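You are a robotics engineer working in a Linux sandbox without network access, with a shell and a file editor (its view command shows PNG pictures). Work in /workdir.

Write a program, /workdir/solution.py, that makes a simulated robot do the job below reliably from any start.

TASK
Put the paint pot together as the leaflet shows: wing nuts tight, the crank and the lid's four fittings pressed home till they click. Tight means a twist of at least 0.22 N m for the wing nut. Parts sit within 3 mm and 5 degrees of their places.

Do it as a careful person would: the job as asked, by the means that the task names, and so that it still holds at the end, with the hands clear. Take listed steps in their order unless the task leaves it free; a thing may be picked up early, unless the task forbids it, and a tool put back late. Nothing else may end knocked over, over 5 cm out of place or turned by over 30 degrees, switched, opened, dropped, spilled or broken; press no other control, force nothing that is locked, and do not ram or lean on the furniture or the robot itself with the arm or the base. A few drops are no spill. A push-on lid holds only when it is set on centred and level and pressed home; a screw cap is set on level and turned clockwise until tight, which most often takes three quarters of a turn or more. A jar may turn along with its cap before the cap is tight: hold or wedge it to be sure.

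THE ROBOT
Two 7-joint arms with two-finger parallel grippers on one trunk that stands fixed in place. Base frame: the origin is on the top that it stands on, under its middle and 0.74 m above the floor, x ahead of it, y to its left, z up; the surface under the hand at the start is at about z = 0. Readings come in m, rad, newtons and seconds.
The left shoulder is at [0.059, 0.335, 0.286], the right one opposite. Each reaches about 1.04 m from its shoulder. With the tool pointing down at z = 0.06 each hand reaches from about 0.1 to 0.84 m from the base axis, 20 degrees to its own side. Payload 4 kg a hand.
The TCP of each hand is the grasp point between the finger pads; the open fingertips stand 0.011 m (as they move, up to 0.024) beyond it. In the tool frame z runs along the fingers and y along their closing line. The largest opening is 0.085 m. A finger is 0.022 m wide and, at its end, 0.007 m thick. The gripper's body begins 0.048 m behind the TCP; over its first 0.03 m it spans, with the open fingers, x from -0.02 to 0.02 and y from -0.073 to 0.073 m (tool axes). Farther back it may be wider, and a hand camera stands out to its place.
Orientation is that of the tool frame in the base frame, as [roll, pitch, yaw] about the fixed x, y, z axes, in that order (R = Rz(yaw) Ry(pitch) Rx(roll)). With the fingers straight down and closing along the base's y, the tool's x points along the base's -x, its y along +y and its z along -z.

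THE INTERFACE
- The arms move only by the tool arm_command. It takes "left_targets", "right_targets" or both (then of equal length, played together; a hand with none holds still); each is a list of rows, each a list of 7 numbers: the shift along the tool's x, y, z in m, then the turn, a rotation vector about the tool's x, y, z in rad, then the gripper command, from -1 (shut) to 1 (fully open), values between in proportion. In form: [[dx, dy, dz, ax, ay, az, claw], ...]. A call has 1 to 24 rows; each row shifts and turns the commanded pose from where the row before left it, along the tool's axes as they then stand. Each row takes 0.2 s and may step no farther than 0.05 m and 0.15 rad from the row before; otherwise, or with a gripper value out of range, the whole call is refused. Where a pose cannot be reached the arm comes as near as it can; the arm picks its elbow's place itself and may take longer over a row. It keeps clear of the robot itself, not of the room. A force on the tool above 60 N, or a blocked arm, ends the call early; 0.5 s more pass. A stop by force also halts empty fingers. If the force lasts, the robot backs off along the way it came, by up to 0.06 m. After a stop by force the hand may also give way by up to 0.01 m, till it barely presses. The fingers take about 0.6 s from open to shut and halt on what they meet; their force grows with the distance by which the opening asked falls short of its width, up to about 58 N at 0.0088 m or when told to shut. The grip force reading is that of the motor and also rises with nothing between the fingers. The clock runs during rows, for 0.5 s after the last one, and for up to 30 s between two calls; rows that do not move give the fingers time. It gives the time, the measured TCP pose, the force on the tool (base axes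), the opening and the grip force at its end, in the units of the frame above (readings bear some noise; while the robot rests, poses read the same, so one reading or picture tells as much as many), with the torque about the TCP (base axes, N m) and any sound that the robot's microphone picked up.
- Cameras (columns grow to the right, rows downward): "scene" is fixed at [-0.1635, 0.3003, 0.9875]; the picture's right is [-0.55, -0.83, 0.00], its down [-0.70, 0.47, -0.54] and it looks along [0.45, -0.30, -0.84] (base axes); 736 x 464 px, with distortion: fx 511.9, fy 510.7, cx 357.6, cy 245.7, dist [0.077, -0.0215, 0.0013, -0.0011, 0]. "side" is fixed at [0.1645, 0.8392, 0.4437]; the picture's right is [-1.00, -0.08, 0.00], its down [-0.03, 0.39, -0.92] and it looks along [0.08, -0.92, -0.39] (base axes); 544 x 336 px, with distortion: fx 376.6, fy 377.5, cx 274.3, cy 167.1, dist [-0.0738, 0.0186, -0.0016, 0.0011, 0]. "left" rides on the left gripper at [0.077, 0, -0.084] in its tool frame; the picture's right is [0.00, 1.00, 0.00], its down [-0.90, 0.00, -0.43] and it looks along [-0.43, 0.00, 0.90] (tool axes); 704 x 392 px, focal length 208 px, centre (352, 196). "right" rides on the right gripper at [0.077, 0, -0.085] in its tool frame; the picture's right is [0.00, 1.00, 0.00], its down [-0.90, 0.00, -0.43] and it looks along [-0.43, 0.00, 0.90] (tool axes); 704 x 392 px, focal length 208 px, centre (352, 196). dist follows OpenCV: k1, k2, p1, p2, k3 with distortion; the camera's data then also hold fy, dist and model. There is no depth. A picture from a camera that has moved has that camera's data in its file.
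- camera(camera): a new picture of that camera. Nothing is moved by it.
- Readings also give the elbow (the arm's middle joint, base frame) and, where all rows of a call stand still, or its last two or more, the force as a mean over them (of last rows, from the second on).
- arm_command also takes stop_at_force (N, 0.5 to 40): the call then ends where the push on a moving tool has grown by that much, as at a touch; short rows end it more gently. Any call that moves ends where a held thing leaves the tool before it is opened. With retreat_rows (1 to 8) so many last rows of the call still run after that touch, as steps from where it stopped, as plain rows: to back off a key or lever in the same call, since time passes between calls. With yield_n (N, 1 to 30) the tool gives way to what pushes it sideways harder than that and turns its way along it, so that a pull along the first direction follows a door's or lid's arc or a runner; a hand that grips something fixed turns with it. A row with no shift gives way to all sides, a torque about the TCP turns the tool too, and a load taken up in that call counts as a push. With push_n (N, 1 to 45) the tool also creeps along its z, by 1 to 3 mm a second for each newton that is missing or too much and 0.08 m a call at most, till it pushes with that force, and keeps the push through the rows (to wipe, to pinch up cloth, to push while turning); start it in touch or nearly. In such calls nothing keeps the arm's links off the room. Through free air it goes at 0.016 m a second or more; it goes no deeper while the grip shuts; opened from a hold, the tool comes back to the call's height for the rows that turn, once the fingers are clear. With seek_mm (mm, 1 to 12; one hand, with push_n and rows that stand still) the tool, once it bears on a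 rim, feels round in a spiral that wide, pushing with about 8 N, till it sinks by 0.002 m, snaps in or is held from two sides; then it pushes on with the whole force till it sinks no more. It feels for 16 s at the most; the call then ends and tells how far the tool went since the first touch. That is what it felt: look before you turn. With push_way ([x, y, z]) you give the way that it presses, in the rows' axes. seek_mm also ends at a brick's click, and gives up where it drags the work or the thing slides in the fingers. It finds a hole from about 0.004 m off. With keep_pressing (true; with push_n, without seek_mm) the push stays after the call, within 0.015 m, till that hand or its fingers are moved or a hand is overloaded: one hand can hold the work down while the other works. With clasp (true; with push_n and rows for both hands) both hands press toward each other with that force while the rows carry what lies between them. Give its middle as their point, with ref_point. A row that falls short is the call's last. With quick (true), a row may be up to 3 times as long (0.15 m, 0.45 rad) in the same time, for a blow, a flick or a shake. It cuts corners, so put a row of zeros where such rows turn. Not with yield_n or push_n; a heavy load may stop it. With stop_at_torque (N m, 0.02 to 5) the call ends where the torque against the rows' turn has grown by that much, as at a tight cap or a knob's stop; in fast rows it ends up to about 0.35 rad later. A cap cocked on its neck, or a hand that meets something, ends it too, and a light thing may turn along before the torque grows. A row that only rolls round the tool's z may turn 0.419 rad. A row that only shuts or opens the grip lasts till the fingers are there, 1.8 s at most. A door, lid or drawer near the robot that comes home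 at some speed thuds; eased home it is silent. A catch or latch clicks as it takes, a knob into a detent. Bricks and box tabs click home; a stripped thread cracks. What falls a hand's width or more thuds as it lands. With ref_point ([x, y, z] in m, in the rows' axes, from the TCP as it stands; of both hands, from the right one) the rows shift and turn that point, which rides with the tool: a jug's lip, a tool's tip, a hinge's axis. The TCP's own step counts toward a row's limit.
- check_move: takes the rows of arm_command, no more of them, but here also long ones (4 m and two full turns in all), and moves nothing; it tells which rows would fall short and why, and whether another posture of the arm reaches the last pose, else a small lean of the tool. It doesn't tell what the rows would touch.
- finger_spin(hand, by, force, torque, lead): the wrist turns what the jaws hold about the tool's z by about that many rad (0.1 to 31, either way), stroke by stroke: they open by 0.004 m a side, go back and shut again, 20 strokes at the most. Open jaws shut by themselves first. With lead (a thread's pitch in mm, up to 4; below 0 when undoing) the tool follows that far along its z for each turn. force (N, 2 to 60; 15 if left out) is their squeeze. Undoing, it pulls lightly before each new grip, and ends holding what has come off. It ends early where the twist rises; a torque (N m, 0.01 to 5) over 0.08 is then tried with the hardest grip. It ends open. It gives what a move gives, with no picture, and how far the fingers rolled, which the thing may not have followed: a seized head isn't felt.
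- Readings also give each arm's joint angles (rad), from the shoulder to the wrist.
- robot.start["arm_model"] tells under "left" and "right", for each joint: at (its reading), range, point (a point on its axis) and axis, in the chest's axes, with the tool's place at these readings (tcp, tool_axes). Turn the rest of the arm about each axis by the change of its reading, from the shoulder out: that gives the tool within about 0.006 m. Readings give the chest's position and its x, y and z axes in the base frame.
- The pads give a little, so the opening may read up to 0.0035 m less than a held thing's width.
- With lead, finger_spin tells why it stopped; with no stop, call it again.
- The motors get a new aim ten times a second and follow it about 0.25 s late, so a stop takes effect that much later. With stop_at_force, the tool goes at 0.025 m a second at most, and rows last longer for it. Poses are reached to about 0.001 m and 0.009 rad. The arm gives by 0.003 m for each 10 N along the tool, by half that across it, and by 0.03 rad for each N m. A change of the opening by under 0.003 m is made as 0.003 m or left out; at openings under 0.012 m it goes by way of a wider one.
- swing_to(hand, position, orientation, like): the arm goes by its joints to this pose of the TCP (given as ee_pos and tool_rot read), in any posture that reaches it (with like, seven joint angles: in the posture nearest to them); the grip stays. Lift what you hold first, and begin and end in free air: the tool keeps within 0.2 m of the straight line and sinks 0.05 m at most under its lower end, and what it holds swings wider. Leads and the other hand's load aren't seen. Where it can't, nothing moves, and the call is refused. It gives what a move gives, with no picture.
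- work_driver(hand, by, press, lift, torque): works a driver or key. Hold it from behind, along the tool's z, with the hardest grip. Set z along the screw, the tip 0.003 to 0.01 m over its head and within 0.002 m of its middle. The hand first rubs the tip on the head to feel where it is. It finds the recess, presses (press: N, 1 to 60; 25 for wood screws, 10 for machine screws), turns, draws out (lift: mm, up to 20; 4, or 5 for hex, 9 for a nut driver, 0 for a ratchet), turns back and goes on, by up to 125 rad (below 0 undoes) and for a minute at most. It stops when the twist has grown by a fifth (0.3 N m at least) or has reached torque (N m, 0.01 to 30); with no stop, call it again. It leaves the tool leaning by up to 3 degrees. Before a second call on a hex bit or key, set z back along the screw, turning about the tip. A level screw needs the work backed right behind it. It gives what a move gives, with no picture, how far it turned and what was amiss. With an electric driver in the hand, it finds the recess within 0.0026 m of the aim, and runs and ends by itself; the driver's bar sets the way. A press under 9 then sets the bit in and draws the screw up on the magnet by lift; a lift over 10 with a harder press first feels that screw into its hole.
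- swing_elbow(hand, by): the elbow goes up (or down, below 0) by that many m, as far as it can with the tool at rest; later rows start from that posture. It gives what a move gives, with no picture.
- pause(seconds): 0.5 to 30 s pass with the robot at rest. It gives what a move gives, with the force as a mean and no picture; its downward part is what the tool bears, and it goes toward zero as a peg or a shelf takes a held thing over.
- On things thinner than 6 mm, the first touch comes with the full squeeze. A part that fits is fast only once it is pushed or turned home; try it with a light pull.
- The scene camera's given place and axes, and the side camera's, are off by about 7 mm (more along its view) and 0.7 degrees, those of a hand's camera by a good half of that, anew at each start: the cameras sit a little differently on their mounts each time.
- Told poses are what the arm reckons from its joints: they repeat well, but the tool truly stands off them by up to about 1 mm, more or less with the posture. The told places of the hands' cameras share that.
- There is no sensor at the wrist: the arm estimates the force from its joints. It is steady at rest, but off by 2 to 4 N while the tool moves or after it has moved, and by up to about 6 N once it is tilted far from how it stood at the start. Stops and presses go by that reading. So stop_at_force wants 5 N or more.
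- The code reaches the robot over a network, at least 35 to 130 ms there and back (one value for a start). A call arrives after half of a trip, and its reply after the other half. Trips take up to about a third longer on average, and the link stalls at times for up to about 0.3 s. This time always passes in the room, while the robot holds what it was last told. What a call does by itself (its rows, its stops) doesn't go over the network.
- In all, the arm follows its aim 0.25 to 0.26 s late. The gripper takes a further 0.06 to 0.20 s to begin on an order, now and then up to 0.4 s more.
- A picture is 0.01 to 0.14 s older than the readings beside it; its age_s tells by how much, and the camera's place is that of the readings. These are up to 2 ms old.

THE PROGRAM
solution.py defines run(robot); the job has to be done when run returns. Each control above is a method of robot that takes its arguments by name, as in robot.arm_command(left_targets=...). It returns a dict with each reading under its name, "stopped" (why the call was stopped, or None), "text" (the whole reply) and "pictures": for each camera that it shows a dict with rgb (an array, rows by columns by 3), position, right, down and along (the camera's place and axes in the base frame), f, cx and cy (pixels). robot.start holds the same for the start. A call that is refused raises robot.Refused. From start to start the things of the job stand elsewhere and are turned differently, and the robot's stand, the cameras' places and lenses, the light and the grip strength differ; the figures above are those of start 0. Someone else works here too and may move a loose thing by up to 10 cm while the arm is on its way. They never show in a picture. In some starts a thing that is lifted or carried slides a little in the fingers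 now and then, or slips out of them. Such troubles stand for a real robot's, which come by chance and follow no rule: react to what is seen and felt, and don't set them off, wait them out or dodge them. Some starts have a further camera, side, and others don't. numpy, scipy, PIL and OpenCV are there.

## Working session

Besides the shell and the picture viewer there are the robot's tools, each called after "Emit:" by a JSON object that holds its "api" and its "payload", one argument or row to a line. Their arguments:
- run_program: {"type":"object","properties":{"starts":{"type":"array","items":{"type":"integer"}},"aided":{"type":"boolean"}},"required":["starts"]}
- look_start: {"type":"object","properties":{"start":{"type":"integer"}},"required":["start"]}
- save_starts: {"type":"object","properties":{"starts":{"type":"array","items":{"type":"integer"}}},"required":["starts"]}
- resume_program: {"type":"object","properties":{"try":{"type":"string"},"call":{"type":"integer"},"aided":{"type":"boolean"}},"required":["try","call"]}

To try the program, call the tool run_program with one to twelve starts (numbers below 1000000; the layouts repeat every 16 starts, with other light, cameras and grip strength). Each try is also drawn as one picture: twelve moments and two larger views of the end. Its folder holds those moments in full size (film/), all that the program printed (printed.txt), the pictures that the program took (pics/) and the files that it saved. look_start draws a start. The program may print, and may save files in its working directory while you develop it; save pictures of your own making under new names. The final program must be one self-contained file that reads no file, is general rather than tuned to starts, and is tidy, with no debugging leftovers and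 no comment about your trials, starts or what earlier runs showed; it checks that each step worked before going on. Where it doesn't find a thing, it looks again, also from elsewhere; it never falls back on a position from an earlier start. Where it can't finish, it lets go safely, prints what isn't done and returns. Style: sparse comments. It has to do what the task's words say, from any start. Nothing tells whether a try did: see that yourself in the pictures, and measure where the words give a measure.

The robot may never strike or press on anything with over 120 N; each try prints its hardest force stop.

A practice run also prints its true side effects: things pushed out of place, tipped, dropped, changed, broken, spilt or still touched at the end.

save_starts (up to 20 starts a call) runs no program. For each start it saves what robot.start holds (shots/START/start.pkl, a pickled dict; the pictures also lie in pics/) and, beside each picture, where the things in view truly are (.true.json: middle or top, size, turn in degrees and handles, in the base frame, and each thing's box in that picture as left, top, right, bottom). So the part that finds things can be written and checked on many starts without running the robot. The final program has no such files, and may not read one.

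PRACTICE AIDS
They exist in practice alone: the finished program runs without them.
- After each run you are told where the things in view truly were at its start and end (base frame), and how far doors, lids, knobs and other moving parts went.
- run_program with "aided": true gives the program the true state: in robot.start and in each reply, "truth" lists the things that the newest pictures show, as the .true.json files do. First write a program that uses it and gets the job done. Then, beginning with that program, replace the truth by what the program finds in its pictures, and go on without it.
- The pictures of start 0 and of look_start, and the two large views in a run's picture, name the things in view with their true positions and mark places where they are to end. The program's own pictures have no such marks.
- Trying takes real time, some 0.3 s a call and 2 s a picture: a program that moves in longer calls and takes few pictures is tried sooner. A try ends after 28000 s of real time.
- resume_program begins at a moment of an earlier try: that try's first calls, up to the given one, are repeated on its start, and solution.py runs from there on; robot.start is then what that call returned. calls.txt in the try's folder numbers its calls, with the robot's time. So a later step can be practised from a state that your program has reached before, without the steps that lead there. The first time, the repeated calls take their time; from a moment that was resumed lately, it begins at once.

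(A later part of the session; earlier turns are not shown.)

```bash
cd /workdir && ls && wc -l src/* dbg.py && cat src/a_geometry.py src/b_models.py
```

```text
__pycache__
bak
build.sh
dbg.py
dev.py
m1.py
m2.py
meas.py
pics
runs
shots
solution.py
src
start0
tmp
tools.py
  213 src/a_geometry.py
  108 src/b_models.py
  395 src/c_vision.py
  308 src/d_arm.py
   93 src/d_plan.py
  248 src/e_cell.py
  323 src/f_handle.py
  193 src/g_job.py
   56 dbg.py
 1937 total
"""Puts the paint pot together in the order of the leaflet."""
from functools import lru_cache
from itertools import product
from types import SimpleNamespace

import cv2
import numpy as np
from scipy.spatial.transform import Rotation

MM = 0.001
DEG = np.pi / 180
X, Y, Z = range(3)
UP = np.array([0.0, 0.0, 1.0])
norm, inv = np.linalg.norm, np.linalg.inv


class Setback(Exception):
    """A step went wrong in a way that another try may mend."""


# ---------------------------------------------------------------- geometry

def shift(offset):
    offset = np.asarray(offset, float)
    pose = np.tile(np.eye(4), offset.shape[:-1] + (1, 1))
    pose[..., :3, 3] = offset
    return pose


def rise(height):
    return shift(np.multiply.outer(height, UP))


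def spin(axis, angle):
    angle = np.asarray(angle, float)
    pose = np.tile(np.eye(4), angle.shape + (1, 1))
    i, j = (axis + 1) % 3, (axis + 2) % 3
    pose[..., i, i] = pose[..., j, j] = np.cos(angle)
    pose[..., j, i], pose[..., i, j] = np.sin(angle), -np.sin(angle)
    return pose


def screw(step):
    """The pose of a shift (first three numbers) and a rotation vector (last three)."""
    pose = shift(step[:3])
    pose[:3, :3] = Rotation.from_rotvec(step[3:]).as_matrix()
    return pose


def unscrew(pose):
    return np.r_[pose[:3, 3], Rotation.from_matrix(pose[:3, :3]).as_rotvec()]


def apply(pose, points):
    return points @ np.swapaxes(pose[..., :3, :3], -1, -2) + pose[..., None, :3, 3]


def between(start, end, count):
    step = unscrew(inv(start) @ end)
    return np.array([start @ screw(step * share) for share in np.linspace(0, 1, count)])


def aimed(origin, direction):
    """A pose at origin whose z points along direction."""
    x, y, z = direction
    return shift(origin) @ spin(Z, np.arctan2(y, x)) @ spin(Y, np.arctan2(np.hypot(x, y), z))


def heading(pose):
    return np.arctan2(pose[1, 0], pose[0, 0])


def lean(pose):
    return np.arccos(np.clip(pose[..., 2, 2], -1, 1))


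def wrap(angle):
    return (angle + np.pi) % (2 * np.pi) - np.pi


def circle(count):
    return np.arange(count) * 2 * np.pi / count


def prism_faces(rim, half):
    """Outward normals and offsets of an upright prism's faces, the two caps last."""
    sides = np.roll(rim, -1, 0) - rim
    normals = sides[:, ::-1] * [1, -1] / norm(sides, axis=1)[:, None]
    return (np.vstack([np.c_[normals, np.zeros(len(rim))], UP, -UP]),
            np.r_[(normals * rim).sum(1), half, half])


def crossing(normals, offsets, start, rays):
    """Where rays enter and leave a convex solid, in ray lengths."""
    slopes = rays @ normals.T + 1e-12
    lengths = (offsets - normals @ start) / slopes
    return np.where(slopes < 0, lengths, 0).max(1), np.where(slopes > 0, lengths, 1).min(1)


class Piece:
    """A prism of one tone, round (outline: radius) or convex, perhaps bored. Sizes in mm."""

    def __init__(self, tone, outline, bottom, top, at=(0, 0), bore=0, frame=np.eye(4)):
        self.tone, self.bore, self.half = tone, bore * MM, (top - bottom) / 2 * MM
        self.frame = frame @ shift(np.r_[at, (bottom + top) / 2] * MM)
        self.inverse = inv(self.frame)
        self.round = np.isscalar(outline)
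        if self.round:
            self.radius = outline * MM
            angles = circle(24 if outline < 12 else 72)
            rim = self.radius * np.c_[np.cos(angles), np.sin(angles)]
        else:
            rim = np.array(outline) * MM
        self.normals, self.offsets = prism_faces(rim, self.half)
        self.corners = apply(self.frame, np.array(
            [(x, y, z) for z in (-self.half, self.half) for x, y in rim]))
        self.middle = self.corners.mean(0)
        self.reach = norm(self.corners - self.middle, axis=1).max()

    def distance(self, points):
        local = apply(self.inverse, points)
        radial = np.hypot(local[:, 0], local[:, 1])
        side = radial - self.radius if self.round else (local @ self.normals[:-2].T - self.offsets[:-2]).max(1)
        if self.bore:
            side = np.maximum(side, self.bore - radial)
        cap = np.abs(local[:, 2]) - self.half
        return (np.hypot(np.maximum(side, 0), np.maximum(cap, 0))
                + np.minimum(np.maximum(side, cap), 0))

    def blocks(self, eye, points):
        """Which of the points it hides from the eye."""
        start = apply(self.inverse, eye[None])[0]
        rays = apply(self.inverse, points) - start
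        enter, leave = crossing(self.normals, self.offsets - 0.0002, start, rays)
        if not self.bore:
            return enter < leave
        first, last = crossing(self.normals[:-2], self.bore + 0.0002, start, rays)
        return (enter < leave) & ((enter < first) | (leave > last))

    def skin(self):
        rims = self.corners.reshape(2, -1, 3)[:, ::2 if self.round else 1]
        return np.linspace(rims[0], rims[1], 2 + int(self.half / 0.008)).reshape(-1, 3)


def box(tone, x, y, z, **options):
    return Piece(tone, [(x[0], y[0]), (x[1], y[0]), (x[1], y[1]), (x[0], y[1])], *z, **options)


def rod(start, end, radius):
    line = np.subtract(end, start)
    return Piece(None, radius / MM, 0, norm(line) / MM, frame=aimed(start, line))


class Body:
    """Pieces that move together. Its pose is None while it isn't known where it is.

    Marks only show on it. Rests are the ways in which it lies, as a tip and a roll in degrees.
    """

    def __init__(self, name, pieces, pose=None, marks=(), rests=((0, 0),), round_=False):
        self.name, self.pieces, self.pose, self.marks, self.round = name, pieces, pose, list(marks), round_
        self.corners = np.vstack([piece.corners for piece in pieces])
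        self.middle = (self.corners.min(0) + self.corners.max(0)) / 2
        self.reach = norm(self.corners - self.middle, axis=1).max()
        self.bounds = np.array([p.middle for p in pieces]), np.array([p.reach for p in pieces])
        turns = [spin(Y, tip * DEG) @ spin(Z, roll * DEG) for tip, roll in rests]
        self.rests = [shift(-apply(turn, self.middle[None])[0] * [1, 1, 0] - UP * apply(turn, self.corners)[:, 2].min())
                      @ turn for turn in turns]

    def centre(self, pose=None):
        return apply(self.pose if pose is None else pose, self.middle[None])[0]


def distances(bodies, points, radii=0.0, limit=0.05):
    """Room between spheres and the nearest of the bodies, up to limit."""
    flat = points.reshape(-1, 3)
    radii = np.broadcast_to(radii, points.shape[:-1]).ravel()
    room = np.full(len(flat), limit)
    low, high = flat.min(0), flat.max(0)
    slack = radii.max() + limit
    for body in bodies:
        centre = body.centre()
        if norm(centre - np.clip(centre, low, high)) > body.reach + slack:
            continue
        local = apply(inv(body.pose), flat)
        square = (local * local).sum(1)
        for piece in body.pieces:
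            apart = square - 2 * local @ piece.middle + piece.middle @ piece.middle
            near = np.flatnonzero(apart < (piece.reach + radii + limit) ** 2)
            if len(near):
                room[near] = np.minimum(room[near], piece.distance(local[near]) - radii[near])
    return room.reshape(points.shape[:-1])


def in_line_of_sight(centres, radii, eye, points):
    """For each point and each sphere, whether the line from the eye to the point meets it."""
    rays, centres = points - eye, centres - eye
    lengths = norm(rays, axis=1)[:, None]
    along = rays @ centres.T / lengths
    nearest = np.clip(along, 0, lengths)
    return (centres * centres).sum(1) - 2 * nearest * along + nearest ** 2 < radii ** 2


def hidden(bodies, eye, points):
    """Which of the points lie behind one of the bodies."""
    result = np.zeros(len(points), bool)
    for body in bodies:
        start, local = apply(inv(body.pose), eye[None])[0], apply(inv(body.pose), points)
        near = in_line_of_sight(*body.bounds, start, local)
        for k in np.flatnonzero(near.any(0)):
            asked = near[:, k] & ~result
            result[asked] = body.pieces[k].blocks(start, local[asked])
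    return result


# ---------------------------------------------------------------- the things (sizes in mm)

STUDS = [76 * np.array([np.cos(a * DEG), np.sin(a * DEG)]) for a in (180, 55, -55)]
PORTS = {"black": (46, 0), "white": (-1.6, 44.1), "red": (-36.2, 24.8), "blue": (-23, -39.8)}
WING = [(6.6, 2), (17, 6), (18.6, 18), (16.2, 21.5), (9, 21.5), (6.3, 12)]
HOLDERS = {"pot": (0, 0, 12), "lid": (60, 230, 22), "gasket": (-70, -330, 22), "tube": (85, -340, 12),
           "washer 1": (-125, 150, 21), "washer 2": (-125, 205, 21), "washer 3": (-125, 260, 21)}
SMALL_KINDS = ["stirrer", "tube", "coupler", "valve", "gauge", "crank", "nut"]
BOARD_TOP = 0.012


class Part(Body):
    """A loose thing. Its origin is the middle of its underside as it stands in the pot.

    A hold is a point between the pads, a width, a closing direction about the part's z, and how
    far the two contacts lie to either side of the closing line.
    """

    def __init__(self, name, pieces, holds=(), round_=True, **options):
        super().__init__(name, pieces, round_=round_, **options)
        self.holds, self.kind = holds, name.split()[0]
        self.skin = np.vstack([piece.skin() for piece in pieces])
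        self.seat = self.last = None


def hole(radius, height, at=(0, 0)):
    return Piece("hole", radius, height - 0.01, height, at)


def across(height, width):
    return [((0, 0, height), width, a, 0) for a in circle(24)]


def by_wall(radius, height, width):
    return [((radius * np.cos(a), radius * np.sin(a), height), width, a + turn, 0)
            for a in circle(24) for turn in (0, np.pi)]


def both_ways(point, width, skews=(0,)):
    return [(point, width * np.cos(a * DEG), a * DEG + turn, max(width / 2 * np.sin(abs(a) * DEG) - 1.5, 0))
            for a in skews for turn in (0, np.pi)]


def tipped(*angles):
    return [(angle, 0) for angle in angles]


def make_parts():
    parts = [
        Part("pot", [Piece("grey", 88, 94, 100, bore=57), Piece(None, 62, 10, 94, bore=57),
                     Piece(None, 73, 0, 14, bore=57)] + [Piece("steel", 3.8, 100, 132, at) for at in STUDS],
             round_=False),
        Part("lid", [Piece("grey", 88, 0, 6), Piece("grey", 14.8, 6, 36, bore=4.2)]
             + [Piece(tone, 9.2, 6, 16, at, 4.3) for tone, at in PORTS.items()],
             across(28, 30), marks=[hole(4.4, 6, at) for at in STUDS], round_=False),
        Part("liner", [Piece("white", 55, 0, 97, bore=52), Piece(None, 52, 0, 4)], by_wall(53, 93, 4),
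             marks=[Piece("grey", 36, 4, 8, bore=31.5), Piece("white", 53.5, 95, 96)], rests=tipped(0, 90)),
        Part("stirrer", [Piece("steel", 30, 0, 12, bore=27), Piece("steel", 4, 0, 154)], across(144, 8),
             rests=tipped(0, 100)),
        Part("gasket", [Piece("blue", 67, 0, 6, bore=55)], by_wall(61, 3, 12)),
        Part("tube", [Piece("steel", 4, 0, 90), Piece("white", 9, 90, 108), Piece("steel", 5, 108, 120)],
             across(101, 18), rests=tipped(0, 87)),
        Part("coupler", [Piece("brass", 4, 0, 12), Piece("blue", 9, 12, 30), Piece("brass", 5, 30, 42)],
             across(24, 18), rests=tipped(90, 0)),
        Part("valve", [Piece("brass", 4, 0, 12), Piece("brass", 6.7, 12, 27), Piece("red", 8.5, 27, 38)],
             across(32, 17), rests=tipped(86, 0, 180)),
        Part("gauge", [Piece("brass", 4, 0, 12), Piece("brass", 7, 12, 24), Piece("black", 20, 24, 40)],
             across(33, 40), marks=[Piece("white", 18.4, 39.99, 40)], rests=tipped(0, 58, 90, 180)),
        Part("crank", [Piece("black", 10, 0, 19), box("black", (0, 43), (-6.3, 6.3), (12, 18.5)),
                       Piece("wood", 8, 18.5, 42, (36, 0))],
             both_ways((36, 0, 33), 16), round_=False, rests=[(90, 90), (90, -90), (0, 0), (20, 0), (153, 0)]),
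    ]
    wings = [Piece("brass", WING, -2, 2, frame=spin(Z, a) @ spin(X, np.pi / 2)) for a in (0, np.pi)]
    for number in (1, 2, 3):
        parts.append(Part(f"washer {number}", [Piece("white", 11, 0, 4, bore=4.5)], across(2, 22)))
        parts.append(Part(f"nut {number}", [Piece("brass", 7.8, 0, 10, bore=4), *wings],
                          both_ways((0, 0, 17.5), 37.2, (0, 10, -10, 19, -19)), round_=False,
                          rests=[(90, 90), (90, 71), (90, 109), (0, 0)]))
    return {part.name: part for part in parts}


def make_bench():
    """The board with its holders and what stands round it, from where the pot first stands."""
    holders = [box("wood", (-18.5, 18.5), (-18.5, 18.5), (12, 61), at=(85, -340), bore=5),
               box("wood", (-38, 138), (367, 403), (12, 28)),
               box("wood", (-115, -95), (342, 350), (12, 34)), Piece("wood", 3.3, 12, 28, (-105, 382))]
    for y in (150, 205, 260):
        holders += [Piece("wood", 3.3, 12, 22, (-70, y)), Piece("wood", 7, 12, 21, (-125, y)),
                    Piece("wood", 3.3, 21, 28, (-125, y))]
    holders += [box("wood", (x - 4, x + 4), (-400, -260), (12, 22)) for x in (-100, -40)]
    holders += [box("wood", (0, 120), (y - 4, y + 4), (12, 22)) for y in (180, 280)]
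    slope = shift([0.186, 0, 0.012]) @ spin(Y, 36 * DEG)
    bench = Body("bench", holders + [
        box(None, (-170, 390), (-505, 475), (-50, 12)),
        box(None, (0, 300), (-212, 212), (0, 330), frame=slope),
        box(None, (370, 900), (-1000, 1000), (0, 60)),
        box(None, (415, 900), (-1000, 1000), (0, 1500)),
        box(None, (-900, 900), (-900, -560), (0, 1500))])
    bench.rests = [np.eye(4)]
    return bench


def make_stand():
    pieces = [box(None, (-1000, 1000), (-1000, 1000), (-100, 0)), Piece(None, 52, 0, 110),
              box(None, (-95, 85), (-40, 40), (95, 155)), rod((0.012, 0, 0.1), (-0.176, 0, 0.8), 0.035)]
    return Body("stand", pieces + [Piece(None, 55, 0, 345, (60, y)) for y in (330, -330)], np.eye(4))
```

```bash
cd /workdir && cat src/c_vision.py
```

```text
# ---------------------------------------------------------------- seeing

TONES = ["red", "blue", "brass", "wood", "black", "hole", "white", "grey", "steel"]
CELL = 0.0025
LAYER = 0.006
PLAIN = 0.53
UNSEEN = [0, 0, 0, -1]
REACHES = 25, 14, 6, 4, 2, 1


def ramp(value, low, high):
    return np.clip((value - low) / (high - low), 0, 1)


def likeness(rgb, tone, level, tint):
    """How well colours match a tone, from 0 to 1, in a picture of this brightness and blueness."""
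    r, g, b = rgb[..., 0], rgb[..., 1], rgb[..., 2]
    scale = np.maximum(np.maximum(r, g), b) + 15
    yellow = (2 * g - r - b) / scale
    if tone == "red":
        return ramp((r - np.maximum(g, b)) / scale, 0.2, 0.55)
    if tone == "blue":
        return ramp((b - np.maximum(r, g)) / scale, 0.12, 0.45)
    if tone == "brass":
        return ramp((r - b) / scale, 0.1, 0.45) * ramp(yellow, 0.06, 0.22)
    if tone == "wood":
        return ramp((r - b) / scale, 0.2, 0.45) * ramp(np.abs(yellow), 0.3, 0.15)
    if tone == "black":
        return ramp((b - g) / scale - tint, 0.02, 0.11) * ramp(np.log(scale / level), 0.7, 0.2) * ramp(b - g, 55, 35)
    if tone == "hole":
        return ramp(np.log(scale / level), 0.9, 0)
    return ramp(np.log((np.minimum(np.minimum(r, g), b) + 15) / level), -0.3, min(np.log(250 / level), 0.9))


class Picture:
    def __init__(self, arm, shot, spheres):
        self.arm, self.rgb = arm, shot["rgb"]
        self.told = np.eye(4)
        self.told[:3] = np.transpose([shot[key] for key in ("right", "down", "along", "position")])
        self.lens = np.array([[shot["f"], 0, shot["cx"]], [0, shot["f"], shot["cy"]], [0, 0, 1]])
        self.nudge = np.zeros(6)
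        sample = self.rgb[:230:4, 100:-100:4].reshape(-1, 3) + 15.0
        self.light = min(np.median(sample.max(1)), 150), np.quantile((sample[:, 2] - sample[:, 1]) / sample.max(1), 0.6)
        centres, radii = spheres
        ahead = apply(inv(self.told), centres)
        keep = (norm(ahead, axis=1) > radii + 0.012) & (ahead[:, 2] > -radii) & (radii > 0)
        self.spheres = centres[keep], radii[keep] + 0.0012

    @property
    def pose(self):
        return self.told @ screw(self.arm.mount + self.nudge)

    def project(self, points):
        local = apply(inv(self.pose), points)
        return local @ self.lens[:2].T / np.maximum(local[:, 2:], 0.001), local

    def sees(self, points, bodies):
        pixels, local = self.project(points)
        seen = (local[:, 2] > 0.02) & (pixels > 3).all(1) & (pixels < np.array(self.rgb.shape[1::-1]) - 4).all(1)
        eye = self.pose[:3, 3]
        seen[seen] = ~in_line_of_sight(*self.spheres, eye, points[seen]).any(1)
        seen[seen] = ~hidden(bodies, eye, points[seen])
        return seen

    def colours(self, pixels):
        return cv2.remap(self.rgb, pixels.astype(np.float32), None, cv2.INTER_LINEAR).astype(np.float32)


@lru_cache(maxsize=None)
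def edges_of(body):
    """Every edge of a body, with the planes of the faces to its left and right."""
    table = []
    for piece in body.pieces + body.marks:
        if piece.tone is None:
            continue
        low, high = piece.corners.reshape(2, -1, 3)
        normals = piece.normals @ piece.frame[:3, :3].T
        *sides, top, bottom = np.c_[normals, -piece.offsets - normals @ piece.frame[:3, 3]]
        crisp = piece.tone == "steel" or piece.reach > 0.025
        tone = TONES.index(piece.tone)
        if piece.tone == "brass" and not piece.round:
            sides = [UNSEEN] * len(sides)
        for k in range(len(low)):
            table += [(high[k - 1], high[k], top, sides[k - 1], crisp, tone),
                      (low[k], low[k - 1], bottom, sides[k - 1], crisp, tone),
                      (low[k], high[k], sides[k - 1], sides[k], False, tone)]
        for face, height in ((top, piece.half), (bottom, -piece.half)) if piece.bore else ():
            angles = circle(len(low) if piece.round else 24) * -np.sign(height)
            rim = apply(piece.frame, np.c_[piece.bore * np.cos(angles), piece.bore * np.sin(angles), 0 * angles + height])
            table += [(a, b, face, UNSEEN, False, tone) for a, b in zip(np.roll(rim, 1, 0), rim)]
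    return [np.array(column) for column in zip(*table)]


def outline(body, picture, others):
    """Points on the edges that show in a picture, their outward normals there, and their tones."""
    starts, ends, left, right, crisp, tones = edges_of(body)
    eye = inv(body.pose) @ picture.pose[:, 3]
    left, right = left @ eye > 0, right @ eye > 0
    sign = np.where(crisp & left, 1, 1 * left - right)
    starts, ends, tones, sign = (column[sign != 0] for column in (starts, ends, tones, sign))
    (first, near), (last, far) = (picture.project(apply(body.pose, p)) for p in (starts, ends))
    lengths = norm(last - first, axis=1) * (np.minimum(near[:, 2], far[:, 2]) > 0.03) + 1e-9
    total = np.cumsum(lengths)
    places = np.arange(0.7, total[-1], max(1.4, total[-1] / 500))
    k = np.searchsorted(total, places)
    points = ends[k] + (starts - ends)[k] * ((total[k] - places) / lengths[k])[:, None]
    normals = (last - first)[k, ::-1] * [-1, 1] * (sign / lengths)[k, None]
    seen = picture.sees(apply(body.pose, points), [body] + [other for other in others if other is not body])
    return points[seen], normals[seen], tones[k][seen], seen.mean() if len(seen) else 0.0


def match_edges(body, picture, others, reach):
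    """Where the picture has the edges of a body, looking about reach mm to either side."""
    points, normals, tones, share = outline(body, picture, others)
    if len(points) < 8:
        return None
    pixels, local = picture.project(apply(body.pose, points))
    reach = max(2, round(reach * MM * picture.lens[0, 0] / np.median(local[:, 2])))
    steps = np.arange(-reach - 2, reach + 2.1, 0.5)
    colours = picture.colours(pixels[:, None] + normals[:, None] * steps[:, None])
    like = np.zeros(colours.shape[:2])
    for tone in np.unique(tones):
        like[tones == tone] = likeness(colours[tones == tone], TONES[tone], *picture.light)
    inner, outer = colours[:, 2:-6], colours[:, 6:-2]
    contrast = norm(inner - outer, axis=2) / np.sqrt(inner.max(2) + outer.max(2) + 40) / 4
    steps = steps[4:-4]
    drop = np.maximum(like[:, :-8] - like[:, 8:], 0)
    response = contrast * (0.25 + drop)
    rows = np.arange(len(points))
    peak = np.clip((response * np.exp(-0.3 * (steps / reach) ** 2)).argmax(1), 1, len(steps) - 2)
    before, at, after = (response[rows, peak + k] for k in (-1, 0, 1))
    offsets = steps[peak] + 0.5 * np.clip((after - before) / (4 * at - 2 * before - 2 * after + 1e-6), -1, 1)
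    strength = np.minimum(at / 0.5, 1) * (at > 0.95 * np.maximum(before, after))
    return SimpleNamespace(body=body, picture=picture, points=points, normals=normals, share=share, tones=tones,
                           found=pixels + normals * offsets[:, None], strength=strength, offsets=offsets, reach=reach,
                           likeness=like[rows, peak + 1])


def agreement(body, pictures, others):
    """How well the pictures bear out a body's pose, and the most that one of them shows of it."""
    matches = list(filter(None, (match_edges(body, picture, others, 0) for picture in pictures)))
    if not matches:
        return 0.0, 0.0
    strength, offsets, tones, like = (np.concatenate([getattr(m, key) for m in matches])
                                      for key in ("strength", "offsets", "tones", "likeness"))
    score = (np.sqrt(strength) * np.exp(-0.3 * offsets ** 2)).mean()
    for tone in range(TONES.index("black")):
        if (tones == tone).mean() > 0.1:
            score *= 0.5 + 0.5 * ramp(like[tones == tone].mean(), 0, 0.3)
    return score, max(m.share for m in matches)


def slack(place, height=None, tip=None, turn=None):
    """How far a pose may be off: mm, mm, degrees, degrees."""
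    height, tip = height or place, tip or 2 * place
    return np.array([place * MM, place * MM, height * MM, tip * DEG, tip * DEG, (turn or tip) * DEG])


def fit(slacks, pictures, others, reaches=(5, 3, 2, 1, 1), drift=slack(0.5, tip=0.08), anchored=True, mounts=False):
    """Moves bodies till their edges lie on those in the pictures.

    The cameras may drift a little from their told places, but not the last if anchored. With mounts,
    the way that each camera sits on its hand is found as well.
    """
    slacks = dict(slacks)
    slacks.update({picture: drift for picture in pictures[:len(pictures) - anchored]})
    if mounts:
        slacks.update({picture.arm: slack(4, tip=0.5) for picture in pictures})
    slot = {thing: slice(6 * k, 6 * k + 6) for k, thing in enumerate(slacks)}
    firmness = np.concatenate(list(slacks.values())) ** -2.0
    moved = np.zeros(len(firmness))
    bodies = [thing for thing in slacks if isinstance(thing, Body)]
    for picture in pictures:
        picture.nudge = np.zeros(6)
    for reach in reaches:
        matches = [match_edges(body, picture, others, reach) for body, picture in product(bodies, pictures)]
        for _ in range(2):
            system, pull = np.diag(firmness), firmness * moved
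            for match in filter(None, matches):
                picture, body = match.picture, match.body
                points = apply(body.pose, match.points)
                pixels, local = picture.project(points)
                misses = ((pixels - match.found) * match.normals).sum(1)
                slope = np.c_[match.normals, -(match.normals * local[:, :2]).sum(1) / local[:, 2]]
                slope *= picture.lens[0, 0] / local[:, 2:]
                world = slope @ picture.pose[:3, :3].T
                rates = np.zeros((len(points), len(moved)))
                rates[:, slot[body]] = np.c_[world, np.cross(points - body.centre(), world)]
                for thing in slot.keys() & {picture, picture.arm}:
                    rates[:, slot[thing]] = -np.c_[slope, np.cross(local, slope)]
                weights = match.strength / (1 + (misses * 3 / match.reach) ** 2) ** 2 * (2 / match.reach) ** 2
                system += rates.T @ (rates * weights[:, None])
                pull += rates.T @ (weights * misses)
            step = -np.linalg.solve(system, pull)
            moved += step
            for thing, where in slot.items():
                if isinstance(thing, Body):
                    thing.pose = shift(thing.centre()) @ screw(step[where]) @ shift(-thing.centre()) @ thing.pose
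                elif isinstance(thing, Picture):
                    thing.nudge = moved[where].copy()
                else:
                    thing.mount = thing.mount + step[where]


@lru_cache(maxsize=None)
def pattern(body, rest):
    """The body from above as it rests: for each tone, points that have it and points just outside."""
    pose = body.rests[rest]
    shown = [piece for piece in body.pieces + body.marks if piece.tone]
    corners = apply(pose, np.vstack([piece.corners for piece in shown]))
    step = 0.0015 if body.reach < 0.1 else 0.003
    xs, ys = (np.arange(corners[:, k].min() - 0.009, corners[:, k].max() + 0.009, step) for k in (X, Y))
    ground = np.stack(np.meshgrid(xs, ys, 0.0), -1).reshape(-1, 3)
    heights, tones = np.zeros(len(ground)), np.full(len(ground), "", object)
    for piece in shown:
        span = apply(pose, piece.corners)
        near = np.flatnonzero((np.abs(ground - span.mean(0)) < np.ptp(span, axis=0))[:, :2].all(1))
        for height in np.arange(span[:, 2].max(), span[:, 2].min() - 0.0001, -0.002):
            near = near[heights[near] < height + 0.0001]
            inside = near[piece.distance(apply(inv(pose), ground[near] + height * UP)) < 0.0002]
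            heights[inside], tones[inside] = height, "grey" if piece.tone in ("white", "steel") else piece.tone
    groups = []
    for tone in sorted(set(tones) - {""}):
        own = np.where(tones == tone, heights, -1).reshape(len(ys), len(xs))
        close, wide = (cv2.dilate(own, cv2.getStructuringElement(cv2.MORPH_ELLIPSE, (size, size))).ravel()
                       for size in (3, 2 * round(0.0075 / step) + 1))
        picks = [np.flatnonzero(tones == tone), np.flatnonzero((close < 0) & (wide >= 0))]
        if len(picks[0]) >= 12:
            picks = [np.random.default_rng(0).permutation(pick)[:40] for pick in picks]
            groups.append((tone, *(ground[pick] + np.outer(z[pick], UP) for pick, z in zip(picks, (heights, wide)))))
    return groups


class Search:
    """Lays pictures onto level planes over an area and slides the patterns of bodies across them."""

    def __init__(self, pictures, low, high, screens):
        self.pictures, self.low = pictures, np.array(low)
        self.shape = tuple(((np.array(high) - low) / CELL).astype(int))
        self.tones, self.layer = lru_cache(maxsize=5)(self.tones), lru_cache(maxsize=60)(self.layer)
        self.grounds, self.free = [], []
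        for picture in pictures:
            height, width = picture.rgb.shape[:2]
            pixels = np.stack(np.meshgrid(np.arange(1.5, width, 4), np.arange(1.5, height, 4), 1.0), -1)
            rays = pixels.reshape(-1, 3) @ (picture.pose[:3, :3] @ inv(picture.lens)).T
            eye = picture.pose[:3, 3]
            self.grounds.append(eye + rays * ((eye[2] - BOARD_TOP - 0.001) / np.maximum(-rays[:, 2:], 0.05)))
            self.free.append(~in_line_of_sight(*picture.spheres, eye, self.grounds[-1]).any(1) & (rays[:, 2] < -0.1))
        self.leave_out(screens)

    def leave_out(self, bodies):
        """Blanks the pixels that these bodies account for."""
        self.masks = []
        for picture, ground, free in zip(self.pictures, self.grounds, self.free):
            free[free] = ~hidden(bodies, picture.pose[:3, 3], ground[free])
            mask = cv2.resize(255 * free.reshape(len(picture.rgb) // 4, -1).astype(np.uint8), picture.rgb.shape[1::-1])
            self.masks.append(255 * (mask > 215).astype(np.uint8))
        self.layer.cache_clear()

    def tones(self, tone):
        return [(255 * likeness(p.rgb.astype(np.float32), tone, *p.light)).astype(np.uint8) for p in self.pictures]

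    def layer(self, tone, level):
        grid = np.array([[0, CELL, self.low[0]], [CELL, 0, self.low[1]], [0, 0, level * LAYER], [0, 0, 1]])
        images = map(np.minimum, self.tones(tone), self.masks) if tone else self.masks
        total = np.zeros(self.shape, np.float32)
        for picture, image in zip(self.pictures, images):
            if picture.pose[2, 3] > level * LAYER + 0.03:
                total += cv2.warpPerspective(image, picture.lens @ (inv(picture.pose) @ grid)[:3], self.shape[::-1],
                                             flags=cv2.INTER_LINEAR | cv2.WARP_INVERSE_MAP)
        return total / (self.layer(None, level) + 60) if tone else total

    def mean_at(self, tone, points):
        total = np.zeros(self.shape, np.float32)
        for i, j, level in np.round(points / [CELL, CELL, LAYER]).astype(int).tolist():
            total[max(-i, 0):max(self.shape[0] - i, 0), max(-j, 0):max(self.shape[1] - j, 0)] += self.layer(tone, level)[
                max(i, 0):max(self.shape[0] + i, 0), max(j, 0):max(self.shape[1] + j, 0)]
        return total / len(points)

    def guesses(self, body, rest, floor, turns=None):
        """Likely poses of a body in one of its rests, with their scores, the best first."""
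        if turns is None:
            upright = body.round and abs(body.rests[rest][2, 2]) > 0.99
            turns = circle(1 if upright else int(np.clip(body.reach * 900, 20, 60)))
        best, best_turn = np.zeros(self.shape, np.float32), np.zeros(self.shape)
        for turn in turns:
            place, score = rise(floor) @ spin(Z, turn), 1.0
            for tone, inside, outside in pattern(body, rest):
                score *= 0.1 + np.maximum(self.mean_at(tone, apply(place, inside))
                                          - self.mean_at(tone, apply(place, outside)), 0)
            best_turn[score > best] = turn
            best = np.maximum(best, score)
        best **= 1 / len(pattern(body, rest))
        peaks = np.argwhere((best == cv2.dilate(best, np.ones((7, 7)))) & (best > 0.18))
        return [(best[i, j], shift([*(self.low + [i * CELL, j * CELL]), floor])
                 @ spin(Z, best_turn[i, j]) @ body.rests[rest])
                for i, j in sorted(peaks.tolist(), key=lambda peak: -best[tuple(peak)])[:15]]


def candidates(part, search, known, floors, earlier, tries):
    """Fitted poses of a part with their merits, starting from earlier poses and from new guesses."""
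    found = []
    for rest in [None, *range(len(part.rests))]:
        guesses = [(0.3, pose) for pose in earlier if rest is None]
        for floor in () if rest is None else floors:
            guesses += [(score, pose) for score, pose in search.guesses(part, rest, floor)
                        if -0.007 < distances(known, apply(pose, part.skin)).min() < 0.011][:tries]
        for score, part.pose in guesses:
            fit({part: slack(150 * part.reach, 2, 0.2 / part.reach, 15)}, search.pictures, known, REACHES[-4 - 2 * (part.kind == "liner"):])
            match, share = agreement(part, search.pictures, known)
            if share > 0.25 and -0.005 < distances(known, apply(part.pose, part.skin)).min() < 0.012:
                found.append(SimpleNamespace(merit=match + 0.3 * score, match=match, pose=part.pose, kind=part.kind, score=score, rest=rest))
        if part.reach > 0.06 and any(option.match > PLAIN + 0.05 for option in found):
            break
    return found


def identify(parts, search, known, floors):
    """Gives each of the parts the pose that the pictures bear out best, or None."""
    options = []
    for kind in dict.fromkeys(part.kind for part in parts):
        alike = [part for part in parts if part.kind == kind]
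        earlier = [part.pose for part in alike if part.pose is not None]
        options += candidates(alike[0], search, known, floors, earlier, 1 + len(alike) + 3 * (kind in ("liner", "crank")))
    left, settled = list(parts), []
    for option in sorted(options, key=lambda option: -option.merit):
        for part in [part for part in left if part.kind == option.kind and option.match > 0.35][:1]:
            if distances(settled, apply(option.pose, part.skin)).min() > -0.002 and all(
                    norm(other.centre() - part.centre(option.pose)) > 0.01 for other in settled):
                part.pose = option.pose
                part.option = option  #DEBUG
                settled.append(part)
                left.remove(part)
    for part in left:
        part.pose = None
    return options  #DEBUG


def polish(part, pictures, others, random):
    """Refits a part from poses round its own and keeps the best; returns how well that agrees."""
    small = part.reach < 0.06
    best, score = part.pose, -1.0
    for attempt in range(60 if small else 8):
        if attempt >= (10 if small else 2) and score > PLAIN + 0.15:
            break
        scale = min(attempt, 1) if attempt < 10 else 1 + attempt % 4
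        nudge = random.normal(size=6) * slack(2, 2.5, 0.25 / part.reach) * np.repeat([scale ** 0.5, scale], 3)
        part.pose = shift(part.centre(best)) @ screw(nudge) @ shift(-part.centre(best)) @ best
        fit({part: slack(4, tip=0.2 / part.reach)}, pictures, others, (4, 2, 1, 1))
        match, share = agreement(part, pictures, others)
        if attempt == 0 or (match > score + 0.015 and share > 0.3):
            best, score = part.pose, match
    part.pose = best
    if part.kind == "coupler" and end_for_end(part, pictures, others):
        part.pose = best @ rise(2 * part.middle[2]) @ spin(X, np.pi)
    fit({part: slack(2, tip=0.1 / part.reach)}, pictures, others, (2, 1, 1))
    return agreement(part, pictures, others)[0]


def end_for_end(coupler, pictures, others):
    """Whether the end taken for the coupler's stem is in truth its thicker top."""
    excess, weight = np.zeros(2), np.full(2, 0.1)
    for match in filter(None, (match_edges(coupler, picture, others, 2.5) for picture in pictures)):
        pixel = norm(match.picture.pose[:3, 3] - coupler.centre()) / match.picture.lens[0, 0]
        shares = (np.abs(match.points[:, 2] - [[0.006], [0.036]]) < 0.0045) * match.strength
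        excess += shares @ match.offsets * pixel
        weight += shares.sum(1)
    stem, top = excess / weight
    log("ends %.2f" % ((stem - top) / MM))  #DEBUG
    return stem - top > 0.8 * MM


def lay_down(part, pictures, others, floors):
    """Puts a part into the nearest of its rests, if the pictures allow that."""
    free, match = part.pose, agreement(part, pictures, others)[0]
    tip = min((lean(rest) - lean(free) for rest in part.rests), key=abs)
    axis = np.cross(UP, free[:3, 2])
    pose = shift(part.centre()) @ screw(np.r_[0, 0, 0, axis * tip / (norm(axis) + 1e-9)]) @ shift(-part.centre()) @ free
    drop = min(np.array(floors) - apply(pose, part.corners)[:, 2].min(), key=abs)
    if abs(tip) < 0.3 and abs(drop) < 0.004:
        part.pose = rise(drop) @ pose
        fit({part: slack(2, 0.1, 0.1, 5)}, pictures, others, (2, 1, 1), drift=slack(0.7, tip=0.1), anchored=False)
        if agreement(part, pictures, others)[0] < match - 0.05:
            part.pose = free


def best_turn(body, pose, turns, pictures, others):
    """The pose, turned about its own z, that suits the pictures best."""
    scores = []
    for body.pose in pose @ spin(Z, turns):
        scores.append(agreement(body, pictures, others)[0])
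    log("turn", body.name, "%.0f" % np.degrees(turns[np.argmax(scores)]), "max %.2f median %.2f" % (max(scores), np.median(scores)))  #DEBUG
    return pose @ spin(Z, turns[np.argmax(scores)])
```

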